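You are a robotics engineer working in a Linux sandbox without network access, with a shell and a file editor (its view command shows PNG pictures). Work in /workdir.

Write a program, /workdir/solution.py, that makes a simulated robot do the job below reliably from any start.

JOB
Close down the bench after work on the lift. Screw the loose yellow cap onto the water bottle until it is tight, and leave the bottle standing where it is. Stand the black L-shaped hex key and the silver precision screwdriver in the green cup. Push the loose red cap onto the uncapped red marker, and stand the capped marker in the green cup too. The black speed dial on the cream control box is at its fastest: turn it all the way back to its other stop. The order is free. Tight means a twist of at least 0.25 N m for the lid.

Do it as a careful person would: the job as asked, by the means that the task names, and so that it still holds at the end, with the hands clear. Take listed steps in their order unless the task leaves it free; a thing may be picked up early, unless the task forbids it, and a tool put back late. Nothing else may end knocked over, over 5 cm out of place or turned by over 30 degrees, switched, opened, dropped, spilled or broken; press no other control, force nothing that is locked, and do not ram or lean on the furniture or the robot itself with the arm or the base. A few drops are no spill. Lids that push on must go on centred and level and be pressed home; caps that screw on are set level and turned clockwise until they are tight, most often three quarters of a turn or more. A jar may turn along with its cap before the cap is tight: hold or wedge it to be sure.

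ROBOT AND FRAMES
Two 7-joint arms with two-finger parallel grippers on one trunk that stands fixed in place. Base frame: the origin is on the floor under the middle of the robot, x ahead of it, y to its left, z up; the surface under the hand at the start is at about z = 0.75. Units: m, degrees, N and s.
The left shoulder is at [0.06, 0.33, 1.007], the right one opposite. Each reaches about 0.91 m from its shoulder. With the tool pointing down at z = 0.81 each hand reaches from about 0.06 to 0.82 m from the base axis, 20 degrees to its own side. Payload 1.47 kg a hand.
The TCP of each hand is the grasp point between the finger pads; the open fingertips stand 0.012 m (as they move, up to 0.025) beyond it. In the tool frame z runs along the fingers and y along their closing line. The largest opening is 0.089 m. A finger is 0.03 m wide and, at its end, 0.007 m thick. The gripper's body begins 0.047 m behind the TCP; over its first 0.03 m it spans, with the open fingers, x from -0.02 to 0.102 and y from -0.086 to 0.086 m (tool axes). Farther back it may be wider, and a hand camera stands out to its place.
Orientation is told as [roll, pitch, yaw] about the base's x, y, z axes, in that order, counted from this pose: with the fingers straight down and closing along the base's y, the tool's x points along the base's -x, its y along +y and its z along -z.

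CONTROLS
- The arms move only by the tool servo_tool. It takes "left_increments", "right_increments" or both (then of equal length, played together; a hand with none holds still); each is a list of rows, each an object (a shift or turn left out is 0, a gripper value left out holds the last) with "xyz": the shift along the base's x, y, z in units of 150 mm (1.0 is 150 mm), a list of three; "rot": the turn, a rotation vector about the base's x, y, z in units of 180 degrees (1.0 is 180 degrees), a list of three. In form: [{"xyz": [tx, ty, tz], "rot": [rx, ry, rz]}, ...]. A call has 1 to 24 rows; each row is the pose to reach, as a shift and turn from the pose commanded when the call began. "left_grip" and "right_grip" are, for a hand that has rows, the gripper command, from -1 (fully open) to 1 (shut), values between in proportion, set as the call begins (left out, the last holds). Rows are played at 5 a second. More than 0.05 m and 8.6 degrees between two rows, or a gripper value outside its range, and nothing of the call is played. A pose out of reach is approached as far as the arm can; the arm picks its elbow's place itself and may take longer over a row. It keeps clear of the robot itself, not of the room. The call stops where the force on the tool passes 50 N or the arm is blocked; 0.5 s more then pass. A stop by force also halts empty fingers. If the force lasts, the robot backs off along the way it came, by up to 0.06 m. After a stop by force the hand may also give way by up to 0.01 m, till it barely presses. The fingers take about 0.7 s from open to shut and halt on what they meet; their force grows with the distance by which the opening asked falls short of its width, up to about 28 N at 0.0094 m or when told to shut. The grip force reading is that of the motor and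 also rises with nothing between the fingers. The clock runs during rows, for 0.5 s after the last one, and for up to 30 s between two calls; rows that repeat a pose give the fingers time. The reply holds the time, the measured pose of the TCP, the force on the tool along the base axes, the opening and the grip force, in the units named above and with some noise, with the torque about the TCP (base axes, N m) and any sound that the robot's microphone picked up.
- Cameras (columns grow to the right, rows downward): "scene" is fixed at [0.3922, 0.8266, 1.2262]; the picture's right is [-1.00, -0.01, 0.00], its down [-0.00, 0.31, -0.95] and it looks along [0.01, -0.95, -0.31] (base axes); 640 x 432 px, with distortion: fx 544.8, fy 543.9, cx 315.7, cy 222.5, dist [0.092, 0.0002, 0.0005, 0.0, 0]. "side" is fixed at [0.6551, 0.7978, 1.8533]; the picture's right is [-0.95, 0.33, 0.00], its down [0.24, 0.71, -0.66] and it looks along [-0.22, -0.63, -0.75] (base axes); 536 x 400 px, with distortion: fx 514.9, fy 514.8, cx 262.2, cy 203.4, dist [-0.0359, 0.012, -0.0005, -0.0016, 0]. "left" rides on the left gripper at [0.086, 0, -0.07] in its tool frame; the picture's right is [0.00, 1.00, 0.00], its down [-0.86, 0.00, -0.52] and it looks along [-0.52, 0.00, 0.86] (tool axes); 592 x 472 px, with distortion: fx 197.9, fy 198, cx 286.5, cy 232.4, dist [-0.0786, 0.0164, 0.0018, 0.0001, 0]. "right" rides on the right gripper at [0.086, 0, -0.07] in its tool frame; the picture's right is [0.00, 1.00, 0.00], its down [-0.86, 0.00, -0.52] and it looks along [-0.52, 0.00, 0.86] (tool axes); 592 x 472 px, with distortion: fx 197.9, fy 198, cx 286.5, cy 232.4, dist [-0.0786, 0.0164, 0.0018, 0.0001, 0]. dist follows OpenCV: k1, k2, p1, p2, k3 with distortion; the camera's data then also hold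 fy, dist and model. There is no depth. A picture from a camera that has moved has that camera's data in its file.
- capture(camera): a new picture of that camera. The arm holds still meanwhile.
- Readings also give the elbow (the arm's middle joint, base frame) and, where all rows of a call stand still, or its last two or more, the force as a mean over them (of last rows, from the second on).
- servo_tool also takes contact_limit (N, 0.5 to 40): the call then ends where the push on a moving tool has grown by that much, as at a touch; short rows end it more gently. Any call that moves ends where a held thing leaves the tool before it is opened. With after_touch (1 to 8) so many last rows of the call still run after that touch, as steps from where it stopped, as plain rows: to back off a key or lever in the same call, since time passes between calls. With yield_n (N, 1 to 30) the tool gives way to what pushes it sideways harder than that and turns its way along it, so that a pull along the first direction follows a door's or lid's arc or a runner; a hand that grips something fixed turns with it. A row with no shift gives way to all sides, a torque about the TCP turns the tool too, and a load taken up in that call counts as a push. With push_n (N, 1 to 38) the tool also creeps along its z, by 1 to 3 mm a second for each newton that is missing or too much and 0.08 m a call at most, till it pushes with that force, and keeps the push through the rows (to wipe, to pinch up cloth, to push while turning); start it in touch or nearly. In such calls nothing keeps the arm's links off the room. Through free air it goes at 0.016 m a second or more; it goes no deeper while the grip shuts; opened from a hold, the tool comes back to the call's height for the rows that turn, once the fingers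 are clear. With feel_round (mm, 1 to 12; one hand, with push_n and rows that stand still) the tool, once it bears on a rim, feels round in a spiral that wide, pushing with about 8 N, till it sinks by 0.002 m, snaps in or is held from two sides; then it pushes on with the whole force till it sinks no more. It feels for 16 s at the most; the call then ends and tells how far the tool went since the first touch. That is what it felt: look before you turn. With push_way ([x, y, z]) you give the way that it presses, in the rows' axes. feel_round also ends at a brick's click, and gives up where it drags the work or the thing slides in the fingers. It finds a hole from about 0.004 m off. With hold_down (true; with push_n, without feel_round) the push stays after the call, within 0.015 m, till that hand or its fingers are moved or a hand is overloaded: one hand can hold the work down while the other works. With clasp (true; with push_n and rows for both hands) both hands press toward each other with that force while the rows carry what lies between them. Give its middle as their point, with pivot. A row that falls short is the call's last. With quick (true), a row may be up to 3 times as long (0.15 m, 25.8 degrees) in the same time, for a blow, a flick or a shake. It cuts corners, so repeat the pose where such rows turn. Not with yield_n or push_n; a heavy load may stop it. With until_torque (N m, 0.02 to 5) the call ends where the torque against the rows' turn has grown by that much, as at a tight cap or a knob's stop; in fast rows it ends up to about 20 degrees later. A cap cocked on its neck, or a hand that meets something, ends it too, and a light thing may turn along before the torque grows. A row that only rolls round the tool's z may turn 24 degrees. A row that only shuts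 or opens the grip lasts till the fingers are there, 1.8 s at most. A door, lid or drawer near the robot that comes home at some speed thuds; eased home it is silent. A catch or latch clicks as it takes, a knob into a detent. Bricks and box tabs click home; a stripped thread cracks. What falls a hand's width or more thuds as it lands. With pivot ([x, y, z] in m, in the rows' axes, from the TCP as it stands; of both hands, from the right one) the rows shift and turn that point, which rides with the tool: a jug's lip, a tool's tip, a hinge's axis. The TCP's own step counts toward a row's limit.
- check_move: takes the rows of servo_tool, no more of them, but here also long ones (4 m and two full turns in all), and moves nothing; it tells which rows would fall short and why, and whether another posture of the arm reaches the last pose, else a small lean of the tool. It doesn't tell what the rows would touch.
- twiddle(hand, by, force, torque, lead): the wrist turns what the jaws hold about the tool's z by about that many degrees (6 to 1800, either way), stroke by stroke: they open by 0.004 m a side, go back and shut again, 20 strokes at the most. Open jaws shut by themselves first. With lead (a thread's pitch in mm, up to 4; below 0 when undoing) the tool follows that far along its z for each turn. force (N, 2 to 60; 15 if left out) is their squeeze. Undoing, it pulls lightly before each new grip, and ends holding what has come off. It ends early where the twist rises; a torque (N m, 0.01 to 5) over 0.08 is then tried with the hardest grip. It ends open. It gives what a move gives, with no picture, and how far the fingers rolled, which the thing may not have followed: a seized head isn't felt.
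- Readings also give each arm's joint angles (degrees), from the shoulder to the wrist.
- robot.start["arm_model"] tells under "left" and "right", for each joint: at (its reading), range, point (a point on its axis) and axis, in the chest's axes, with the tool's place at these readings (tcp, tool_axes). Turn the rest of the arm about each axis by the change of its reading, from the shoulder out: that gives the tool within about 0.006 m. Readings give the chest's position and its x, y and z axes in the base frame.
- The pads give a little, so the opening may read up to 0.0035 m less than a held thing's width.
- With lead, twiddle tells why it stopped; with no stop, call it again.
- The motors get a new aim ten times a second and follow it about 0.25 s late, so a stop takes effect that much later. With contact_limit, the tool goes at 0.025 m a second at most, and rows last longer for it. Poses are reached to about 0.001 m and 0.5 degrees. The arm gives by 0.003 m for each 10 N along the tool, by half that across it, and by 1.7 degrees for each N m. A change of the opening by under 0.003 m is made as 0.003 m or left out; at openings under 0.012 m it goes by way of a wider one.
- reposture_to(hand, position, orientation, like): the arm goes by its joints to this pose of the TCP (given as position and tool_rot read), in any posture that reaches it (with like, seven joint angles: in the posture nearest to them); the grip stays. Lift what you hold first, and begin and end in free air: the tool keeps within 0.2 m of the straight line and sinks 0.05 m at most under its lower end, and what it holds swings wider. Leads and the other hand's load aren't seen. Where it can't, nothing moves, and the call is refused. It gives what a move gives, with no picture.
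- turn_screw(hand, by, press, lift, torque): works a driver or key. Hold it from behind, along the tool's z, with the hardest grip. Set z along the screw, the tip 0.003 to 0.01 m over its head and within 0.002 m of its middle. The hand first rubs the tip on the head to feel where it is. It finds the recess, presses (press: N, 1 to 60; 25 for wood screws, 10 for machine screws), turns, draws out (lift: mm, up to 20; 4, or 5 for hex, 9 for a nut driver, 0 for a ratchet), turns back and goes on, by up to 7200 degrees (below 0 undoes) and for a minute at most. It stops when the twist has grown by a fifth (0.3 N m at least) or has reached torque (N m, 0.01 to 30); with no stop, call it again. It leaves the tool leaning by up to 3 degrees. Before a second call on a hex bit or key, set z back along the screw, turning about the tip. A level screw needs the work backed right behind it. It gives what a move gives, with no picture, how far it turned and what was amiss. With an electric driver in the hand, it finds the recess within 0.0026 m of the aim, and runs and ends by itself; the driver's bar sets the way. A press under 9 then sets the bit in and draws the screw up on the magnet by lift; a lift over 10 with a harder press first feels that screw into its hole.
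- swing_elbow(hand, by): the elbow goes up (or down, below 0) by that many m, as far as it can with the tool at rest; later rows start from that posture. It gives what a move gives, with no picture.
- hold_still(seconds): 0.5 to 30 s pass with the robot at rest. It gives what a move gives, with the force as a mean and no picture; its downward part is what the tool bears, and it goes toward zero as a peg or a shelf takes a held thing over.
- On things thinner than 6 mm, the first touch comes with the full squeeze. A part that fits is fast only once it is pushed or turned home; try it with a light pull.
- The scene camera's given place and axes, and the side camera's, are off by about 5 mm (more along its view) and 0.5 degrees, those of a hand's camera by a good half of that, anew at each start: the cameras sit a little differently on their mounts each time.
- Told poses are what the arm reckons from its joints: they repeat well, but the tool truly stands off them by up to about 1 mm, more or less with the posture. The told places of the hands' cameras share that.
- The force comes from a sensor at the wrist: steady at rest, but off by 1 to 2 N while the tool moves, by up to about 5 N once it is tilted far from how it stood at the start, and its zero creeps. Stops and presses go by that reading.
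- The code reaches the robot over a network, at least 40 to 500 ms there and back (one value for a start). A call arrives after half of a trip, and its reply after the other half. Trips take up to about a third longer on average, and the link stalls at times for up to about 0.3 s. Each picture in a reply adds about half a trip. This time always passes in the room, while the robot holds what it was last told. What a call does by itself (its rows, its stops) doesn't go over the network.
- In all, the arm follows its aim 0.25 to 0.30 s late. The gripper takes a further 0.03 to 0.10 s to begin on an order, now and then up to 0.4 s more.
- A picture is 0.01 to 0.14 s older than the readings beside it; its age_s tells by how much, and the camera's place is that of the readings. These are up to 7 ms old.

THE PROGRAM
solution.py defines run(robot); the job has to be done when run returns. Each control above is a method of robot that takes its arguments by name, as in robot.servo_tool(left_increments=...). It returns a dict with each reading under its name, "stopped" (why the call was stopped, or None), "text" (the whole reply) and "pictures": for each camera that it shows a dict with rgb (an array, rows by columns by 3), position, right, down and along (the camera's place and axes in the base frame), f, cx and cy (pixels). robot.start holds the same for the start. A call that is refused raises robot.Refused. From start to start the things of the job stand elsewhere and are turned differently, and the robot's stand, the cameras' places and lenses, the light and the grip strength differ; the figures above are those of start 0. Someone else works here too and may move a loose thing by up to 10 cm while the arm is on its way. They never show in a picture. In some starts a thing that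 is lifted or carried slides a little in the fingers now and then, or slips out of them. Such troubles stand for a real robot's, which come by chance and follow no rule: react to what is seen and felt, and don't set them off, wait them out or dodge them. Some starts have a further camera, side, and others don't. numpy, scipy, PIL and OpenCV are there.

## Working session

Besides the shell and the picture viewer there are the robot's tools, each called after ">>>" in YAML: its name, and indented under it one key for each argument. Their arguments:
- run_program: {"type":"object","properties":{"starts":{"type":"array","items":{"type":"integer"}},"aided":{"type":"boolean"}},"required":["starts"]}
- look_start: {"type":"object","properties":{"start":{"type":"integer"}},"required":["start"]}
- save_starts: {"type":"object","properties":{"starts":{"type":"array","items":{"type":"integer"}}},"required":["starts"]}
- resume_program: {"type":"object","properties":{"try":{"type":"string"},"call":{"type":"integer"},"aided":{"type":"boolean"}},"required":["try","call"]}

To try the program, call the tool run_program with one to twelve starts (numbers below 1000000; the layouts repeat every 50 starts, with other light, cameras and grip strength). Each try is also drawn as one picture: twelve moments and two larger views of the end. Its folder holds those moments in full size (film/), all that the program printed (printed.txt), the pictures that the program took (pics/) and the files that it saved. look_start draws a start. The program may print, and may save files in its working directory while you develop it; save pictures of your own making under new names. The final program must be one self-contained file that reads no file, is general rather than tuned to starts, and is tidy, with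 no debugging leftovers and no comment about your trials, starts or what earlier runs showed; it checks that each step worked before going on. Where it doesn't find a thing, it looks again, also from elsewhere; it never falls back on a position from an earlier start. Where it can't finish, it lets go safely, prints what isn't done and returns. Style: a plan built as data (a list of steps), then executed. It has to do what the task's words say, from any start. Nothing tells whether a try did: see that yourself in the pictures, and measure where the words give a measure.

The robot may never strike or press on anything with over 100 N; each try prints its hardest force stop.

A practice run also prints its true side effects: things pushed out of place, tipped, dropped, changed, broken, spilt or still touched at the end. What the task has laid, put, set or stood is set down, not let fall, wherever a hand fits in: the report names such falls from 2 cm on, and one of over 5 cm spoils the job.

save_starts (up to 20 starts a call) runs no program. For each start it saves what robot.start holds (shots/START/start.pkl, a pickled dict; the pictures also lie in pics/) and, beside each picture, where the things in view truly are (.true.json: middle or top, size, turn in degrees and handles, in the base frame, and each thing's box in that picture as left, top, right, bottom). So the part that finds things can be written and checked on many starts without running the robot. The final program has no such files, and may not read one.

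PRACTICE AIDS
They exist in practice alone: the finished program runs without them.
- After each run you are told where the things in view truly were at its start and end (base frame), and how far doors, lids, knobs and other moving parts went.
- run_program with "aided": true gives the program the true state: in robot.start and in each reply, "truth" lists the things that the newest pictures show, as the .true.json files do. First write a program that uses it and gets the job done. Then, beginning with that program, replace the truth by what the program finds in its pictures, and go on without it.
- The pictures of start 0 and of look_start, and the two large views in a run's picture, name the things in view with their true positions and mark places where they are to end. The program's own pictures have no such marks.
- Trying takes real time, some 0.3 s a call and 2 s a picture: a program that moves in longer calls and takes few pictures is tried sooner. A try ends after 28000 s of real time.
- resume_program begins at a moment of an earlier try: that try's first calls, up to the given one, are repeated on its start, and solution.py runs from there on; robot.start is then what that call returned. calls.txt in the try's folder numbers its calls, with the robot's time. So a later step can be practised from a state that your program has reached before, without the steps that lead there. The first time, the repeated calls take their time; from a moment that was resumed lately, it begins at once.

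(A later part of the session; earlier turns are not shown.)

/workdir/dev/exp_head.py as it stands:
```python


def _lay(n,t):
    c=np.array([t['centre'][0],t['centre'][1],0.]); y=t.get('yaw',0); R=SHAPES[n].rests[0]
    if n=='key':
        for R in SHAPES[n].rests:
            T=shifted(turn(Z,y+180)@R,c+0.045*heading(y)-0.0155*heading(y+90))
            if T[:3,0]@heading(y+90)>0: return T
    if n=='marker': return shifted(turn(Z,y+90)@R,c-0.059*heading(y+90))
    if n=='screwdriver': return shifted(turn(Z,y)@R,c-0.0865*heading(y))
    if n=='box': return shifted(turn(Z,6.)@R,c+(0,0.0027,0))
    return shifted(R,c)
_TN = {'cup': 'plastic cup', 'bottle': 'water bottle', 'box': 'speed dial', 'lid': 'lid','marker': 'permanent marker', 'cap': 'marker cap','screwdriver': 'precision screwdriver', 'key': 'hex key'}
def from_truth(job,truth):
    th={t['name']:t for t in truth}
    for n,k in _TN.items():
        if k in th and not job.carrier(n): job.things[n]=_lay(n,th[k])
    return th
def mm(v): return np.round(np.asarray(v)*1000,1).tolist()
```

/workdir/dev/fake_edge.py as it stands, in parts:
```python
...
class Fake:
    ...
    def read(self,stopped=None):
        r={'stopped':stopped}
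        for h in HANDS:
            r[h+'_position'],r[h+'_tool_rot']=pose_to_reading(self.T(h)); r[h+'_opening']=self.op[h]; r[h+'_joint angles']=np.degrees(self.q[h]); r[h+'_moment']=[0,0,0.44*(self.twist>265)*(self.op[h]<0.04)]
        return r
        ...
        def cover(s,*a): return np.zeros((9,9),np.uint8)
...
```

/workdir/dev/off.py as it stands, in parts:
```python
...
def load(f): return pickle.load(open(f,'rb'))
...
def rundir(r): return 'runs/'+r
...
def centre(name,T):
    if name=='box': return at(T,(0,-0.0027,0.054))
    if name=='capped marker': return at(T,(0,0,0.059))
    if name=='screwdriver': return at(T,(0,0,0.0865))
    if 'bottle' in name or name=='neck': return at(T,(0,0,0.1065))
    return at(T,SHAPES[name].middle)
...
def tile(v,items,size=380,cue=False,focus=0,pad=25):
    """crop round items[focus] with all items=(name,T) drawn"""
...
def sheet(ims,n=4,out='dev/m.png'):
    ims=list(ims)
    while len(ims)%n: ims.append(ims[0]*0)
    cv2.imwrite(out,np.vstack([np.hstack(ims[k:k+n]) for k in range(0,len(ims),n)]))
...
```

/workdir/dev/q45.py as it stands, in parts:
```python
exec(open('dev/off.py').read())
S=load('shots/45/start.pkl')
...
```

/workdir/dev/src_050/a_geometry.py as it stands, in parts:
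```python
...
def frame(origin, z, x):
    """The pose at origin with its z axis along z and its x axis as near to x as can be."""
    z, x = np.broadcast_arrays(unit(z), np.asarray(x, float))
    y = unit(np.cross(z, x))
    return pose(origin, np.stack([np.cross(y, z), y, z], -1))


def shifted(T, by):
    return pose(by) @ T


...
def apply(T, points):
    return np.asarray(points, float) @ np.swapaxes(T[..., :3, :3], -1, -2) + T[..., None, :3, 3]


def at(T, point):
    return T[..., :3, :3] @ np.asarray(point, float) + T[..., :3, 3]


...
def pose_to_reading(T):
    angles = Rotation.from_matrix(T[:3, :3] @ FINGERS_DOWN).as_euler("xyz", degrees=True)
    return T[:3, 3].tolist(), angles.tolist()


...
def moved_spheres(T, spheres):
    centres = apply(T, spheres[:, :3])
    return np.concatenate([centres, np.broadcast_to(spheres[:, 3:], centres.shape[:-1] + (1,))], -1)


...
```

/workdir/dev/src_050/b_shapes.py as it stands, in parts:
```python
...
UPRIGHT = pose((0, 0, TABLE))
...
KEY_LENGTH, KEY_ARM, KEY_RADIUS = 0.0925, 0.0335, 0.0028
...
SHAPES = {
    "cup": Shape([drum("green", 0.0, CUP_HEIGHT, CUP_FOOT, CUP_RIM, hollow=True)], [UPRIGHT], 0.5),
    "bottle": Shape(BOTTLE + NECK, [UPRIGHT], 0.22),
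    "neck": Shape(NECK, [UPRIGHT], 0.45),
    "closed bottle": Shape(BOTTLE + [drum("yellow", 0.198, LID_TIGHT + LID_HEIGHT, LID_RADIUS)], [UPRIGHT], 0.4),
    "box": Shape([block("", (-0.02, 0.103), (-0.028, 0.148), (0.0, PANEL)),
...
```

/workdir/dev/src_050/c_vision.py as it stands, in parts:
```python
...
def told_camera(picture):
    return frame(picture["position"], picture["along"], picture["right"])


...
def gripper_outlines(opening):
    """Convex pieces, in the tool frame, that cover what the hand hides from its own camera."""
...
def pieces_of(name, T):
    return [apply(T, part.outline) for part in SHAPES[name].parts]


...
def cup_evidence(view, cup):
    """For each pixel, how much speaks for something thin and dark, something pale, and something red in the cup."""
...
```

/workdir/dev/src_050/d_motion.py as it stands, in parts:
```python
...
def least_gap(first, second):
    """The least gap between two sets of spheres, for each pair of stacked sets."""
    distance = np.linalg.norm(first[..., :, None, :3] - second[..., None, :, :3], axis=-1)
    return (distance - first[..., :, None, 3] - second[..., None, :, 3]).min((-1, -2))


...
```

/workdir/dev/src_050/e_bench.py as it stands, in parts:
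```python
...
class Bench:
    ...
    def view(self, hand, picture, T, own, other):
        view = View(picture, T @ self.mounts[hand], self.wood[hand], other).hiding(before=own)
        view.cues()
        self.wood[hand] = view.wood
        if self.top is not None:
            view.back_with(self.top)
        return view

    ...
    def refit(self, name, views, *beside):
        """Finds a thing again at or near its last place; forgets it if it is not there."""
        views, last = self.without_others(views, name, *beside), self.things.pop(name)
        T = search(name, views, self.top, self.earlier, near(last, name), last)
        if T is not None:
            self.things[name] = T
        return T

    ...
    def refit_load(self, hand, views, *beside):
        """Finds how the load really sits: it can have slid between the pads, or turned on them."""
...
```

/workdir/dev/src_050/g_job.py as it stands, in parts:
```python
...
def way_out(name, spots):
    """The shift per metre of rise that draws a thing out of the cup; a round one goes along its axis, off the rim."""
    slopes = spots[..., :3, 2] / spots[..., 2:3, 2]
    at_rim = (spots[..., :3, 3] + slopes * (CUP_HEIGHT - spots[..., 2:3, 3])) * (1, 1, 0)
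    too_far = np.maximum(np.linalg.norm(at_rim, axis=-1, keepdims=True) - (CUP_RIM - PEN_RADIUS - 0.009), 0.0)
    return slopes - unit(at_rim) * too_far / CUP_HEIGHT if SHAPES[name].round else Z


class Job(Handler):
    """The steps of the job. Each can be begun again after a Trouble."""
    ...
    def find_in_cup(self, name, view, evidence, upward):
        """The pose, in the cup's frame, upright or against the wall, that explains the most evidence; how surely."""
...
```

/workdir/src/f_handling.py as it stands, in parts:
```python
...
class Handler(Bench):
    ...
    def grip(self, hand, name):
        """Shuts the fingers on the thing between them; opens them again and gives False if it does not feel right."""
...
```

View /workdir/dev/m.png

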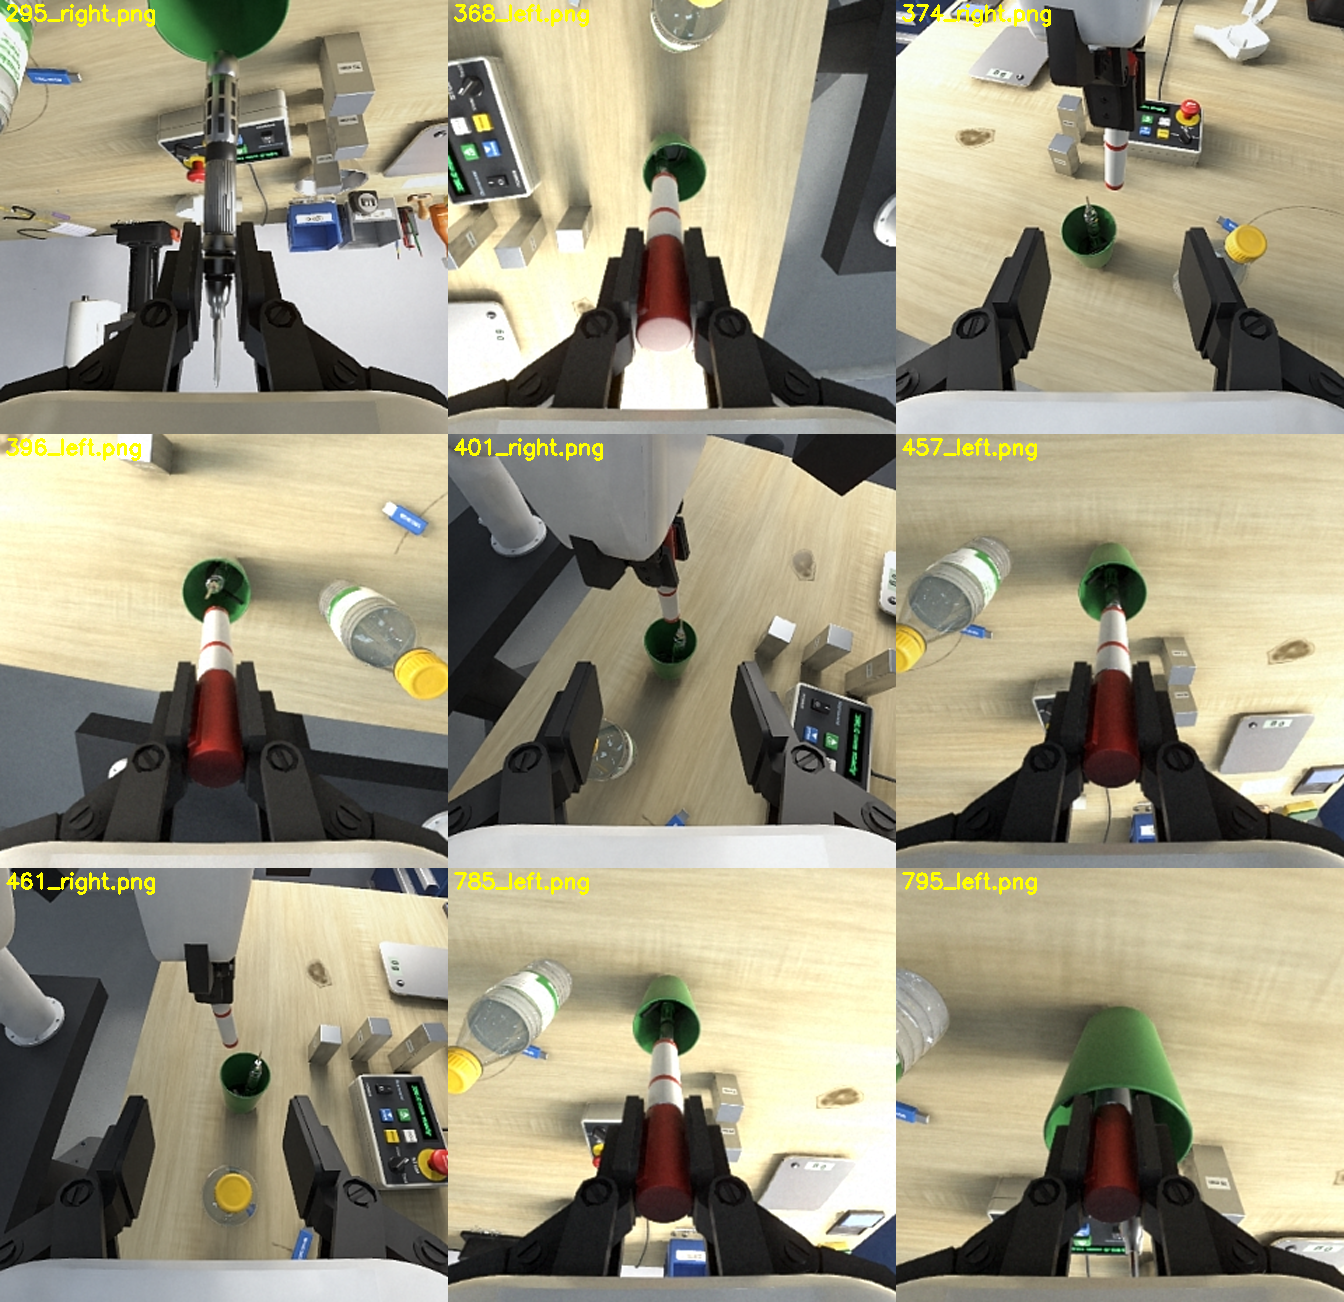

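```bash
cd /workdir && ls dev | tr '\n' ' ' | cut -c1-900; cat > dev/q40.py <<'E'
exec(open('dev/off.py').read())
from PIL import Image
r='053_start1040'; S=load('shots/40/start.pkl')
class R: start=S
job=Job(R); job.top=np.array([(.3,-.6),(1.2,-.6),(1.2,.85),(.3,.85)])
def V(n):
    f=glob.glob(rundir(r)+'/pics/%03d_*.json'%n)[0]; p=json.load(open(f)); p['rgb']=np.array(Image.open(f[:-5]+'.png').convert('RGB'))
    h='left' if 'left' in f else 'right'; T=told_camera(p)@np.linalg.inv(job.mounts[h])
    return job.view(h,p,T,[apply(T,x) for x in gripper_outlines(0.06)],[]),T
ims=[]
for n in (266,307,316,374,386,401,461,804):
    v,T=V(n); job.things={'cup':shifted(UPRIGHT,(0.508,0.198,0))}; job.in_cup={}
    cup=job.refit('cup',[v])
    if cup is None: cup=job.things['cup']=shifted(UPRIGHT,(0.508,0.198,0))
    ev=cup_evidence(v,cup); name='key' if n==266 else 'screwdriver'
    s,P=job.find_in_cup(name,v,ev,1.0); print(n,cup[:2,3].round(3),'%.2f'%s,'foot',mm(P[:2,3]),'rim',mm((P[:3,3]+P[:3,2]*0.1/P[2,2])[:2]),'tcp',mm(T[:3,3]))
    im=tile(v,[('cup',cup),(name,cup@P)],size=330,pad=25); cv2.putText(im,str(n),(5,20),0,.7,(0,255,255),2); ims.append(im)
sheet(ims)
E
python dev/q40.py
```

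```text
L N S aims.pkl aims.py base0.py c_vision_old.py cal.py cal2.py cal3.py cal4.py capwhy.py carve.py carve2.py carve3.py carved.pkl corner.py corner2.py corner3.py cupcases.pkl cupe.py cupn.py cupnotice.npy cupnotice.py cupshow.py cuptrack.py cupv.py cupx.py debug.py e1.py e2.py e3.py ed.py ev.py exp_head.py f1.txt f2.txt fake.py fake_edge.py fakekey.py final_candidate_1.py final_candidate_2.py final_candidate_3.py h_cap.txt h_key.txt h_lid.txt h_marker.txt h_screwdriver.txt holes.py keyend.py kin.py knocks.py l0.txt l1.txt lide.py lide2.py loads.pkl loads.py m.png m2.png mkloads.py mont.py notice.pkl notice.py off.py pushes.py q45.py rect.py rep45.py rig0.py s45.pkl sdfits.pkl sdlib.py sdset.pkl sdset.py sheet.png sheet.py slips.py src_048 src_050 surv.py surv2.py t1.py t10.py t11.py t12.py t13.py t2.py t3.py t4.py t5.py t6.py t7.py t8.py t9.py t9k.txt t9k2.txt t9m.txt t9m2.txt t9s.txt t9s
266 [0.511 0.205] 0.58 foot [-14.4, 13.5] rim [-20.9, -30.3] tcp [507.4, 202.2, 855.5]
307 [0.504 0.199] 0.76 foot [18.3, 5.1] rim [22.7, -4.0] tcp [509.6, 197.1, 878.0]
316 [0.51  0.196] 0.78 foot [7.8, 4.8] rim [13.3, 2.0] tcp [468.3, 221.2, 928.0]
374 [0.512 0.2  ] 0.47 foot [0.2, 0.1] rim [5.3, -2.5] tcp [407.1, 129.3, 1085.3]
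386 [0.506 0.201] 0.53 foot [7.5, 1.5] rim [11.1, 3.6] tcp [573.0, 64.9, 1106.4]
401 [0.507 0.199] 0.49 foot [6.9, 1.2] rim [11.5, 3.3] tcp [567.0, 65.2, 1090.5]
461 [0.508 0.2  ] 0.48 foot [-17.3, 14.0] rim [7.5, -29.5] tcp [485.9, 40.6, 1103.6]
804 [0.515 0.198] 0.62 foot [12.9, 7.6] rim [17.5, 3.8] tcp [497.8, 252.9, 954.0]
```

View /workdir/dev/m.png

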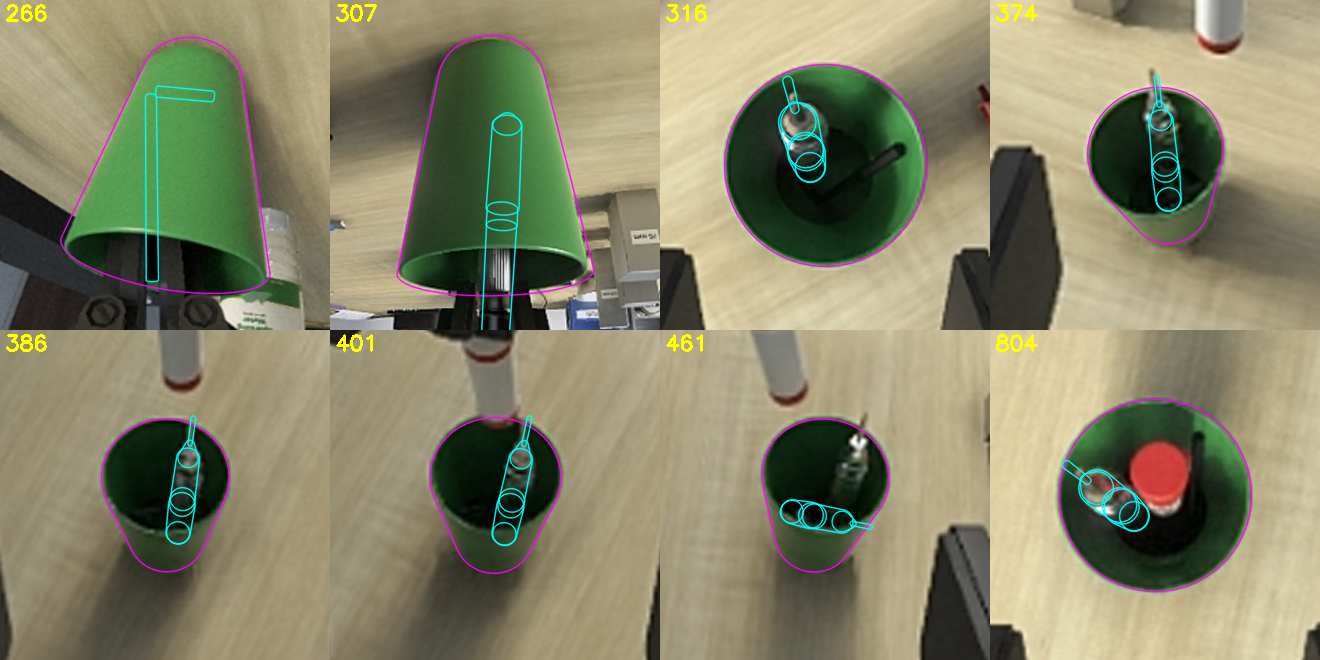

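```bash
cd /workdir && tail -n 45 dev/debug.py | cut -c1-220; sed -n '285,305p' runs/053_start1040/calls.txt | awk '{printf "%s@%s%s ",$1,$2,substr($4,1,3)}'; grep -c capture runs/053_start1040/calls.txt; python - <<'E'
import glob
caps=[l.split()[0] for l in open('/workdir/runs/053_start1040/calls.txt') if 'capture' in l]
pics=sorted(f.split('/')[-1][:-4] for f in glob.glob('/workdir/runs/053_start1040/pics/*.png') if '000_' not in f)
print([(p,c) for p,c in zip(pics,caps) if 300<int(p[:3])<375])
E
```

```text
            raise
        except Exception as e:
            if not hasattr(e, 'told'): e.told = _p('CRASH', _tb.format_exc()[-1200:])
            raise
        finally: _D['depth'] -= enter
        if after: after(s, r, *a)
        return r
    setattr(cls, name, w)
_stance = Bench.stance
def _stance2(s, hand, picture):
    r = _stance(s, hand, picture); n = picture['n'] = _D['ncall'] + (900 if _D['ncall'] == 0 and hand == 'right' else 0)
    d = {k: v for k, v in s.__dict__.items() if k not in ('rig', 'first_pictures', 'first_stances', 'spots', 'earlier')}
    _pk.dump(dict(job=d, state={k: v for k, v in s.rig.state.items() if k not in ('pictures', 'text')}, stance=r, truth=dict(_D['truth'])), open('s%03d.pkl' % n, 'wb'))
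    return r
Bench.stance = _stance2
_wrap(Bench, 'view', lambda s, v, h, p, *a: _D['pend'].append((p['n'], v)), False)
def _after_survey(s, r, *a):
    for n in s.loose: _p('  found', n, _err(n, s.poses().get(n)))
    _p('  clutter', len(s.clutter), 'top', np.round(s.top, 2).tolist()); _pk.dump(s.clutter, open('clutter.pkl', 'wb'))
_wrap(Bench, 'survey', _after_survey)
_wrap(Bench, 'refit', lambda s, r, n, *v: _p('refit', n, _err(n, r)), False)
_wrap(Job, 'refit_bottle', lambda s, r, v: _p('neck', _err('bottle', r)), False)
_wrap(Bench, 'refit_load', lambda s, r, h, *a: _p('load', s.held[h][0], 'match %.2f' % r, _err(s.held[h][0], s.carried(h)), 'grip', _r(s.held[h][1][:3, 3]), _r(s.held[h][1][:3, 2], 1, 2)), False)
_wrap(Bench, 'go', lambda s, r, h, g, *a: r is None and _p('NO ROUTE', h, len(g)), False)
_wrap(Job, 'read_dial', lambda s, r, h: _p('dial', r, s.dial), False)
_wrap(Job, 'find_in_cup', lambda s, r, n, *a: _p('in cup', n, 'sure %.2f' % r[0], _err(n, s.things['cup'] @ r[1])), False)
_wrap(Job, 'cap_gap', lambda s, r, *a: _p('gap %.1f' % (1e3 * r)), False)
_wrap(Job, 'lid_on_neck', lambda s, r: _p('lid on neck', _err('lid', r)), False)
_wrap(Job, 'sits_well', lambda s, r, T: _p('sits', r, _r(T[:3, 3] - s.things['bottle'][:3, 3]), 'tilt %.1f' % np.degrees(np.arccos(min(1, T[2, 2])))), False)
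_wrap(Job, 'turn_lid', lambda s, r, h, a: _p('turned', r, round(s.lid_turn), 'twist %.2f' % (s.rig.moment(h)[2] - a)), False)
_wrap(Job, 'find_mouth', lambda s, r, n, h: _p('mouth', r, n, _r(s.things[n][:3, 2], 1, 2), _D['truth'].get(_TN[n])))
_hol = hollowness
def hollowness(*a):
    r = _hol(*a); _p('hollowness %.2f' % r); return r
_wrap(Job, 'look_at_cap', lambda s, r, *a: _p('cap in marker frame', _r((np.linalg.inv(r[0]) @ r[1])[:3, 3]), _r((np.linalg.inv(r[0]) @ r[1])[:3, 2], 1, 3)), False)
_wrap(Job, 'lift_inward', lambda s, r, h: r and _p('lifted inward', _r(s.rig.pose(h)[:3, 3], 1000, 0)), False)
for _n in ('get_clear', 'take', 'close_in', 'set_down', 'slide', 'close_bottle', 'hold_bottle', 'seat_lid', 'grip_lid', 'lift_lid', 'turn_dial', 'cap_marker', 'push_cap', 'keep_capped_marker',
           'stand_in_cup', 'clear_round_cup', 'aim_over_cup', 'check_in_cup', 'recover', 'let_go', 'withdraw'):
    if hasattr(Job, _n): _wrap(Job, _n)
_run = run
def run(robot):
    try: _run(robot)
    except Exception:
        _p(_tb.format_exc()); print(_tb.format_exc()[-900:])
    _flush(); _p('END wall %.0f cpu %.0f' % (_time.time() - _D['t0'], _time.process_time()))
285@565.6ser 286@566.7ser 287@567.0che 288@568.8ser 289@570.1che 290@574.4ser 291@574.5che 292@578.4ser 293@578.5cap 294@579.7ser 295@582.5ser 296@582.6cap 297@583.9ser 298@586.5ser 299@587.8ser 300@588.1che 301@590.4ser 302@593.1che 303@597.5ser 304@597.9che 305@602.3ser 119
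[('301_left', '263'), ('307_right', '268'), ('316_right', '277'), ('320_right', '280'), ('323_right', '283'), ('333_left', '293'), ('336_left', '296'), ('347_right', '306'), ('348_left', '307'), ('350_right', '309'), ('351_left', '310'), ('358_right', '316'), ('359_left', '317'), ('368_left', '326'), ('374_right', '332')]
```

```bash
cd /workdir && cat > dev/q41.py <<'E'
exec(open('dev/q40.py').read().split('ims=[]')[0])
calls=[l.split() for l in open(rundir(r)+'/calls.txt')]; t={int(c[0]):float(c[1]) for c in calls}; kind={int(c[0]):c[3] for c in calls}
caps=[int(c[0]) for c in calls if c[3]=='capture']; pics=sorted(f.split('/')[-1][:-4] for f in glob.glob(rundir(r)+'/pics/*.png') if '000_' not in f)
v,T=V(316); job.things={'cup':shifted(UPRIGHT,(0.508,0.198,0))}; cup=job.refit('cup',[v]); ev=cup_evidence(v,cup)
SD=job.find_in_cup('screwdriver',v,ev,1.0)[1]; ev*=1-cv2.dilate(v.cover(pieces_of('screwdriver',cup@SD)),np.ones((7,7))); s,KEY=job.find_in_cup('key',v,ev,1.0); print('key',s,mm(KEY[:3,3]),mm(at(KEY,(0,0,KEY_LENGTH))),mm(at(KEY,(KEY_ARM,0,0))))
cup=shifted(UPRIGHT,(0.508,0.198,0)); job.things={'cup':cup}; job.in_cup={'screwdriver':SD,'key':KEY}
v,T=V(368); grip=frame((0,0,0.025+0.023+0.089),-Z,X); job.held={'left':('capped marker',grip)}
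job.rig.state['left_position'],job.rig.state['left_tool_rot']=pose_to_reading(T); print(job.refit_load('left',[v,V(374)[0]],'cup')); grip=job.held['left'][1]; print(grip.round(3))
sh=SHAPES['capped marker']; sd=moved_spheres(SD,SHAPES['screwdriver'].spheres); ky=moved_spheres(KEY,SHAPES['key'].spheres)
for i,(p,c) in enumerate(zip(pics,caps)):
    n=int(p[:3])
    if n<368 or 'left' not in p or i+1>=len(pics) or 'right' not in pics[i+1]: continue
    M=np.linalg.inv(cup)@V(n)[1]@grip; w=way_out('capped marker',shifted(M,-M[:3,2]/M[2,2]*M[2,3])); c2=caps[i+1]
    gaps=[least_gap(moved_spheres(shifted(M,-d*M[:3,2]/M[2,2]),sh.spheres),sd) for d in np.arange(0,M[2,3],0.01)]
    print(n,'foot',mm(M[:3,3]),'axis',M[:3,2].round(2),'gap %.0f at h %.0f'%(1e3*min(gaps),1e3*(M[2,3]-0.01*np.argmin(gaps))),[round(t[k]-t[k-1],1) for k in range(c2+3,c2+6) if kind[k]=='servo_tool'])
pickle.dump((SD,KEY,grip),open('dev/s40.pkl','wb'))
E
python dev/q41.py
```

```text
key 0.5974792057412913 [-10.7, 10.8, 10.1] [-8.4, -27.6, 94.2] [21.5, 2.8, 5.6]
0.31309313276980183
[[ 0.999 -0.005  0.051 -0.007]
 [-0.005 -1.    -0.009  0.001]
 [ 0.051  0.009 -0.999  0.135]
 [ 0.     0.     0.     1.   ]]
368 foot [15.2, -37.6, 186.7] axis [0.07 0.06 1.  ] gap 27 at h 127 [4.8]
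380 foot [13.9, 9.9, 174.2] axis [-0.15  0.04  0.99] gap -5 at h 104 [1.9, 1.2]
396 foot [13.2, -8.0, 170.9] axis [-0.1  -0.12  0.99] gap -10 at h 91 [3.1, 1.4]
411 foot [14.8, 6.3, 170.3] axis [-0.12  0.13  0.98] gap -10 at h 10 [3.0, 1.5]
426 foot [8.5, -3.7, 170.4] axis [-0.18 -0.07  0.98] gap -13 at h 110 [3.1, 1.4]
441 foot [-32.3, 0.9, 168.4] axis [-0.13 -0.03  0.99] gap 4 at h 8 [5.5, 1.7, 2.3]
457 foot [-28.0, -0.7, 168.7] axis [-0.1  -0.04  0.99] gap 5 at h 9 [5.4, 1.8, 2.2]
473 foot [-28.1, 0.8, 168.6] axis [-0.09  0.02  1.  ] gap 7 at h 9 [5.5, 1.8, 2.2]
488 foot [-29.0, 0.3, 169.2] axis [-0.1  -0.01  0.99] gap 5 at h 9 [5.5, 1.7, 2.3]
505 foot [16.2, -0.4, 170.4] axis [-0.13 -0.11  0.99] gap -9 at h 90 [1.8, 1.1]
520 foot [4.9, 6.1, 171.1] axis [-0.21  0.06  0.97] gap -13 at h 101 [3.9, 1.6]
534 foot [3.6, 2.1, 170.7] axis [-0.21 -0.    0.98] gap -14 at h 101 [3.8, 1.7]
550 foot [-27.5, -3.6, 169.7] axis [-0.07 -0.06  1.  ] gap 8 at h 10 [5.5, 1.6, 2.2]
567 foot [8.3, 6.8, 170.1] axis [-0.2   0.04  0.98] gap -10 at h 40 [3.9, 1.7]
582 foot [-30.3, 9.6, 169.2] axis [-0.1   0.1   0.99] gap 10 at h 9 [5.4, 1.8, 2.3]
598 foot [-25.9, -6.8, 168.5] axis [-0.08 -0.11  0.99] gap 6 at h 9 [5.5, 1.7, 2.3]
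613 foot [-26.8, 0.3, 169.2] axis [-0.1  -0.02  0.99] gap 3 at h 9 [5.5, 1.7, 2.3]
629 foot [-32.1, -3.1, 169.4] axis [-0.14 -0.05  0.99] gap 2 at h 9 [5.5, 1.7, 2.3]
644 foot [-23.2, 1.9, 169.0] axis [-0.09 -0.04  1.  ] gap 2 at h 9 [5.5, 1.5, 2.3]
660 foot [-28.4, -7.7, 169.3] axis [-0.11 -0.07  0.99] gap 3 at h 9 [5.5, 1.7, 2.3]
676 foot [16.3, 8.9, 169.5] axis [-0.14  0.07  0.99] gap -6 at h 59 [3.0, 1.5]
692 foot [-26.6, 4.3, 168.5] axis [-0.11  0.01  0.99] gap 2 at h 9 [5.4, 1.9, 2.3]
707 foot [-23.1, -7.7, 168.8] axis [-0.07 -0.09  0.99] gap 5 at h 9 [5.5, 1.5, 2.3]
724 foot [15.5, 6.7, 168.7] axis [-0.11  0.06  0.99] gap -8 at h 59 [3.1, 1.4]
738 foot [7.4, 3.6, 169.0] axis [-0.03  0.11  0.99] gap -9 at h 59 [5.4, 2.8, 2.7]
754 foot [-23.3, -3.2, 169.2] axis [-0.07 -0.13  0.99] gap 7 at h 9 [5.5, 1.6, 2.3]
770 foot [-27.4, -7.9, 169.4] axis [-0.12 -0.07  0.99] gap 0 at h 9 [5.4, 1.7, 2.3]
785 foot [-33.8, -3.3, 169.3] axis [-0.14  0.    0.99] gap 6 at h 9 [5.5, 3.2, 1.7]
```

```bash
cd /workdir; ls; cmp solution.py dev/final_candidate_3.py && echo same; wc -l solution.py src/*; ls dev | head -100
```

```text
build.sh
dev
pics
runs
shots
solution.py
src
start0
same
  2431 solution.py
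   234 src/a_geometry.py
   114 src/b_shapes.py
   544 src/c_vision.py
   233 src/d_motion.py
   340 src/e_bench.py
   281 src/f_handling.py
   685 src/g_job.py
  4862 total
L
N
S
aims.pkl
aims.py
base0.py
c_vision_old.py
cal.py
cal2.py
cal3.py
cal4.py
capwhy.py
carve.py
carve2.py
carve3.py
carved.pkl
corner.py
corner2.py
corner3.py
cupcases.pkl
cupe.py
cupn.py
cupnotice.npy
cupnotice.py
cupshow.py
cuptrack.py
cupv.py
cupx.py
debug.py
e1.py
e2.py
e3.py
ed.py
ev.py
exp_head.py
f1.txt
f2.txt
fake.py
fake_edge.py
fakekey.py
final_candidate_1.py
final_candidate_2.py
final_candidate_3.py
h_cap.txt
h_key.txt
h_lid.txt
h_marker.txt
h_screwdriver.txt
holes.py
keyend.py
kin.py
knocks.py
l0.txt
l1.txt
lide.py
lide2.py
loads.pkl
loads.py
m.png
m2.png
mkloads.py
mont.py
notice.pkl
notice.py
off.py
pushes.py
q40.py
q41.py
q45.py
rect.py
rep45.py
rig0.py
s40.pkl
s45.pkl
sdfits.pkl
sdlib.py
sdset.pkl
sdset.py
sheet.png
sheet.py
slips.py
src_048
src_050
surv.py
surv2.py
t1.py
t10.py
t11.py
t12.py
t13.py
t2.py
t3.py
t4.py
t5.py
t6.py
t7.py
t8.py
t9.py
t9k.txt
t9k2.txt
```

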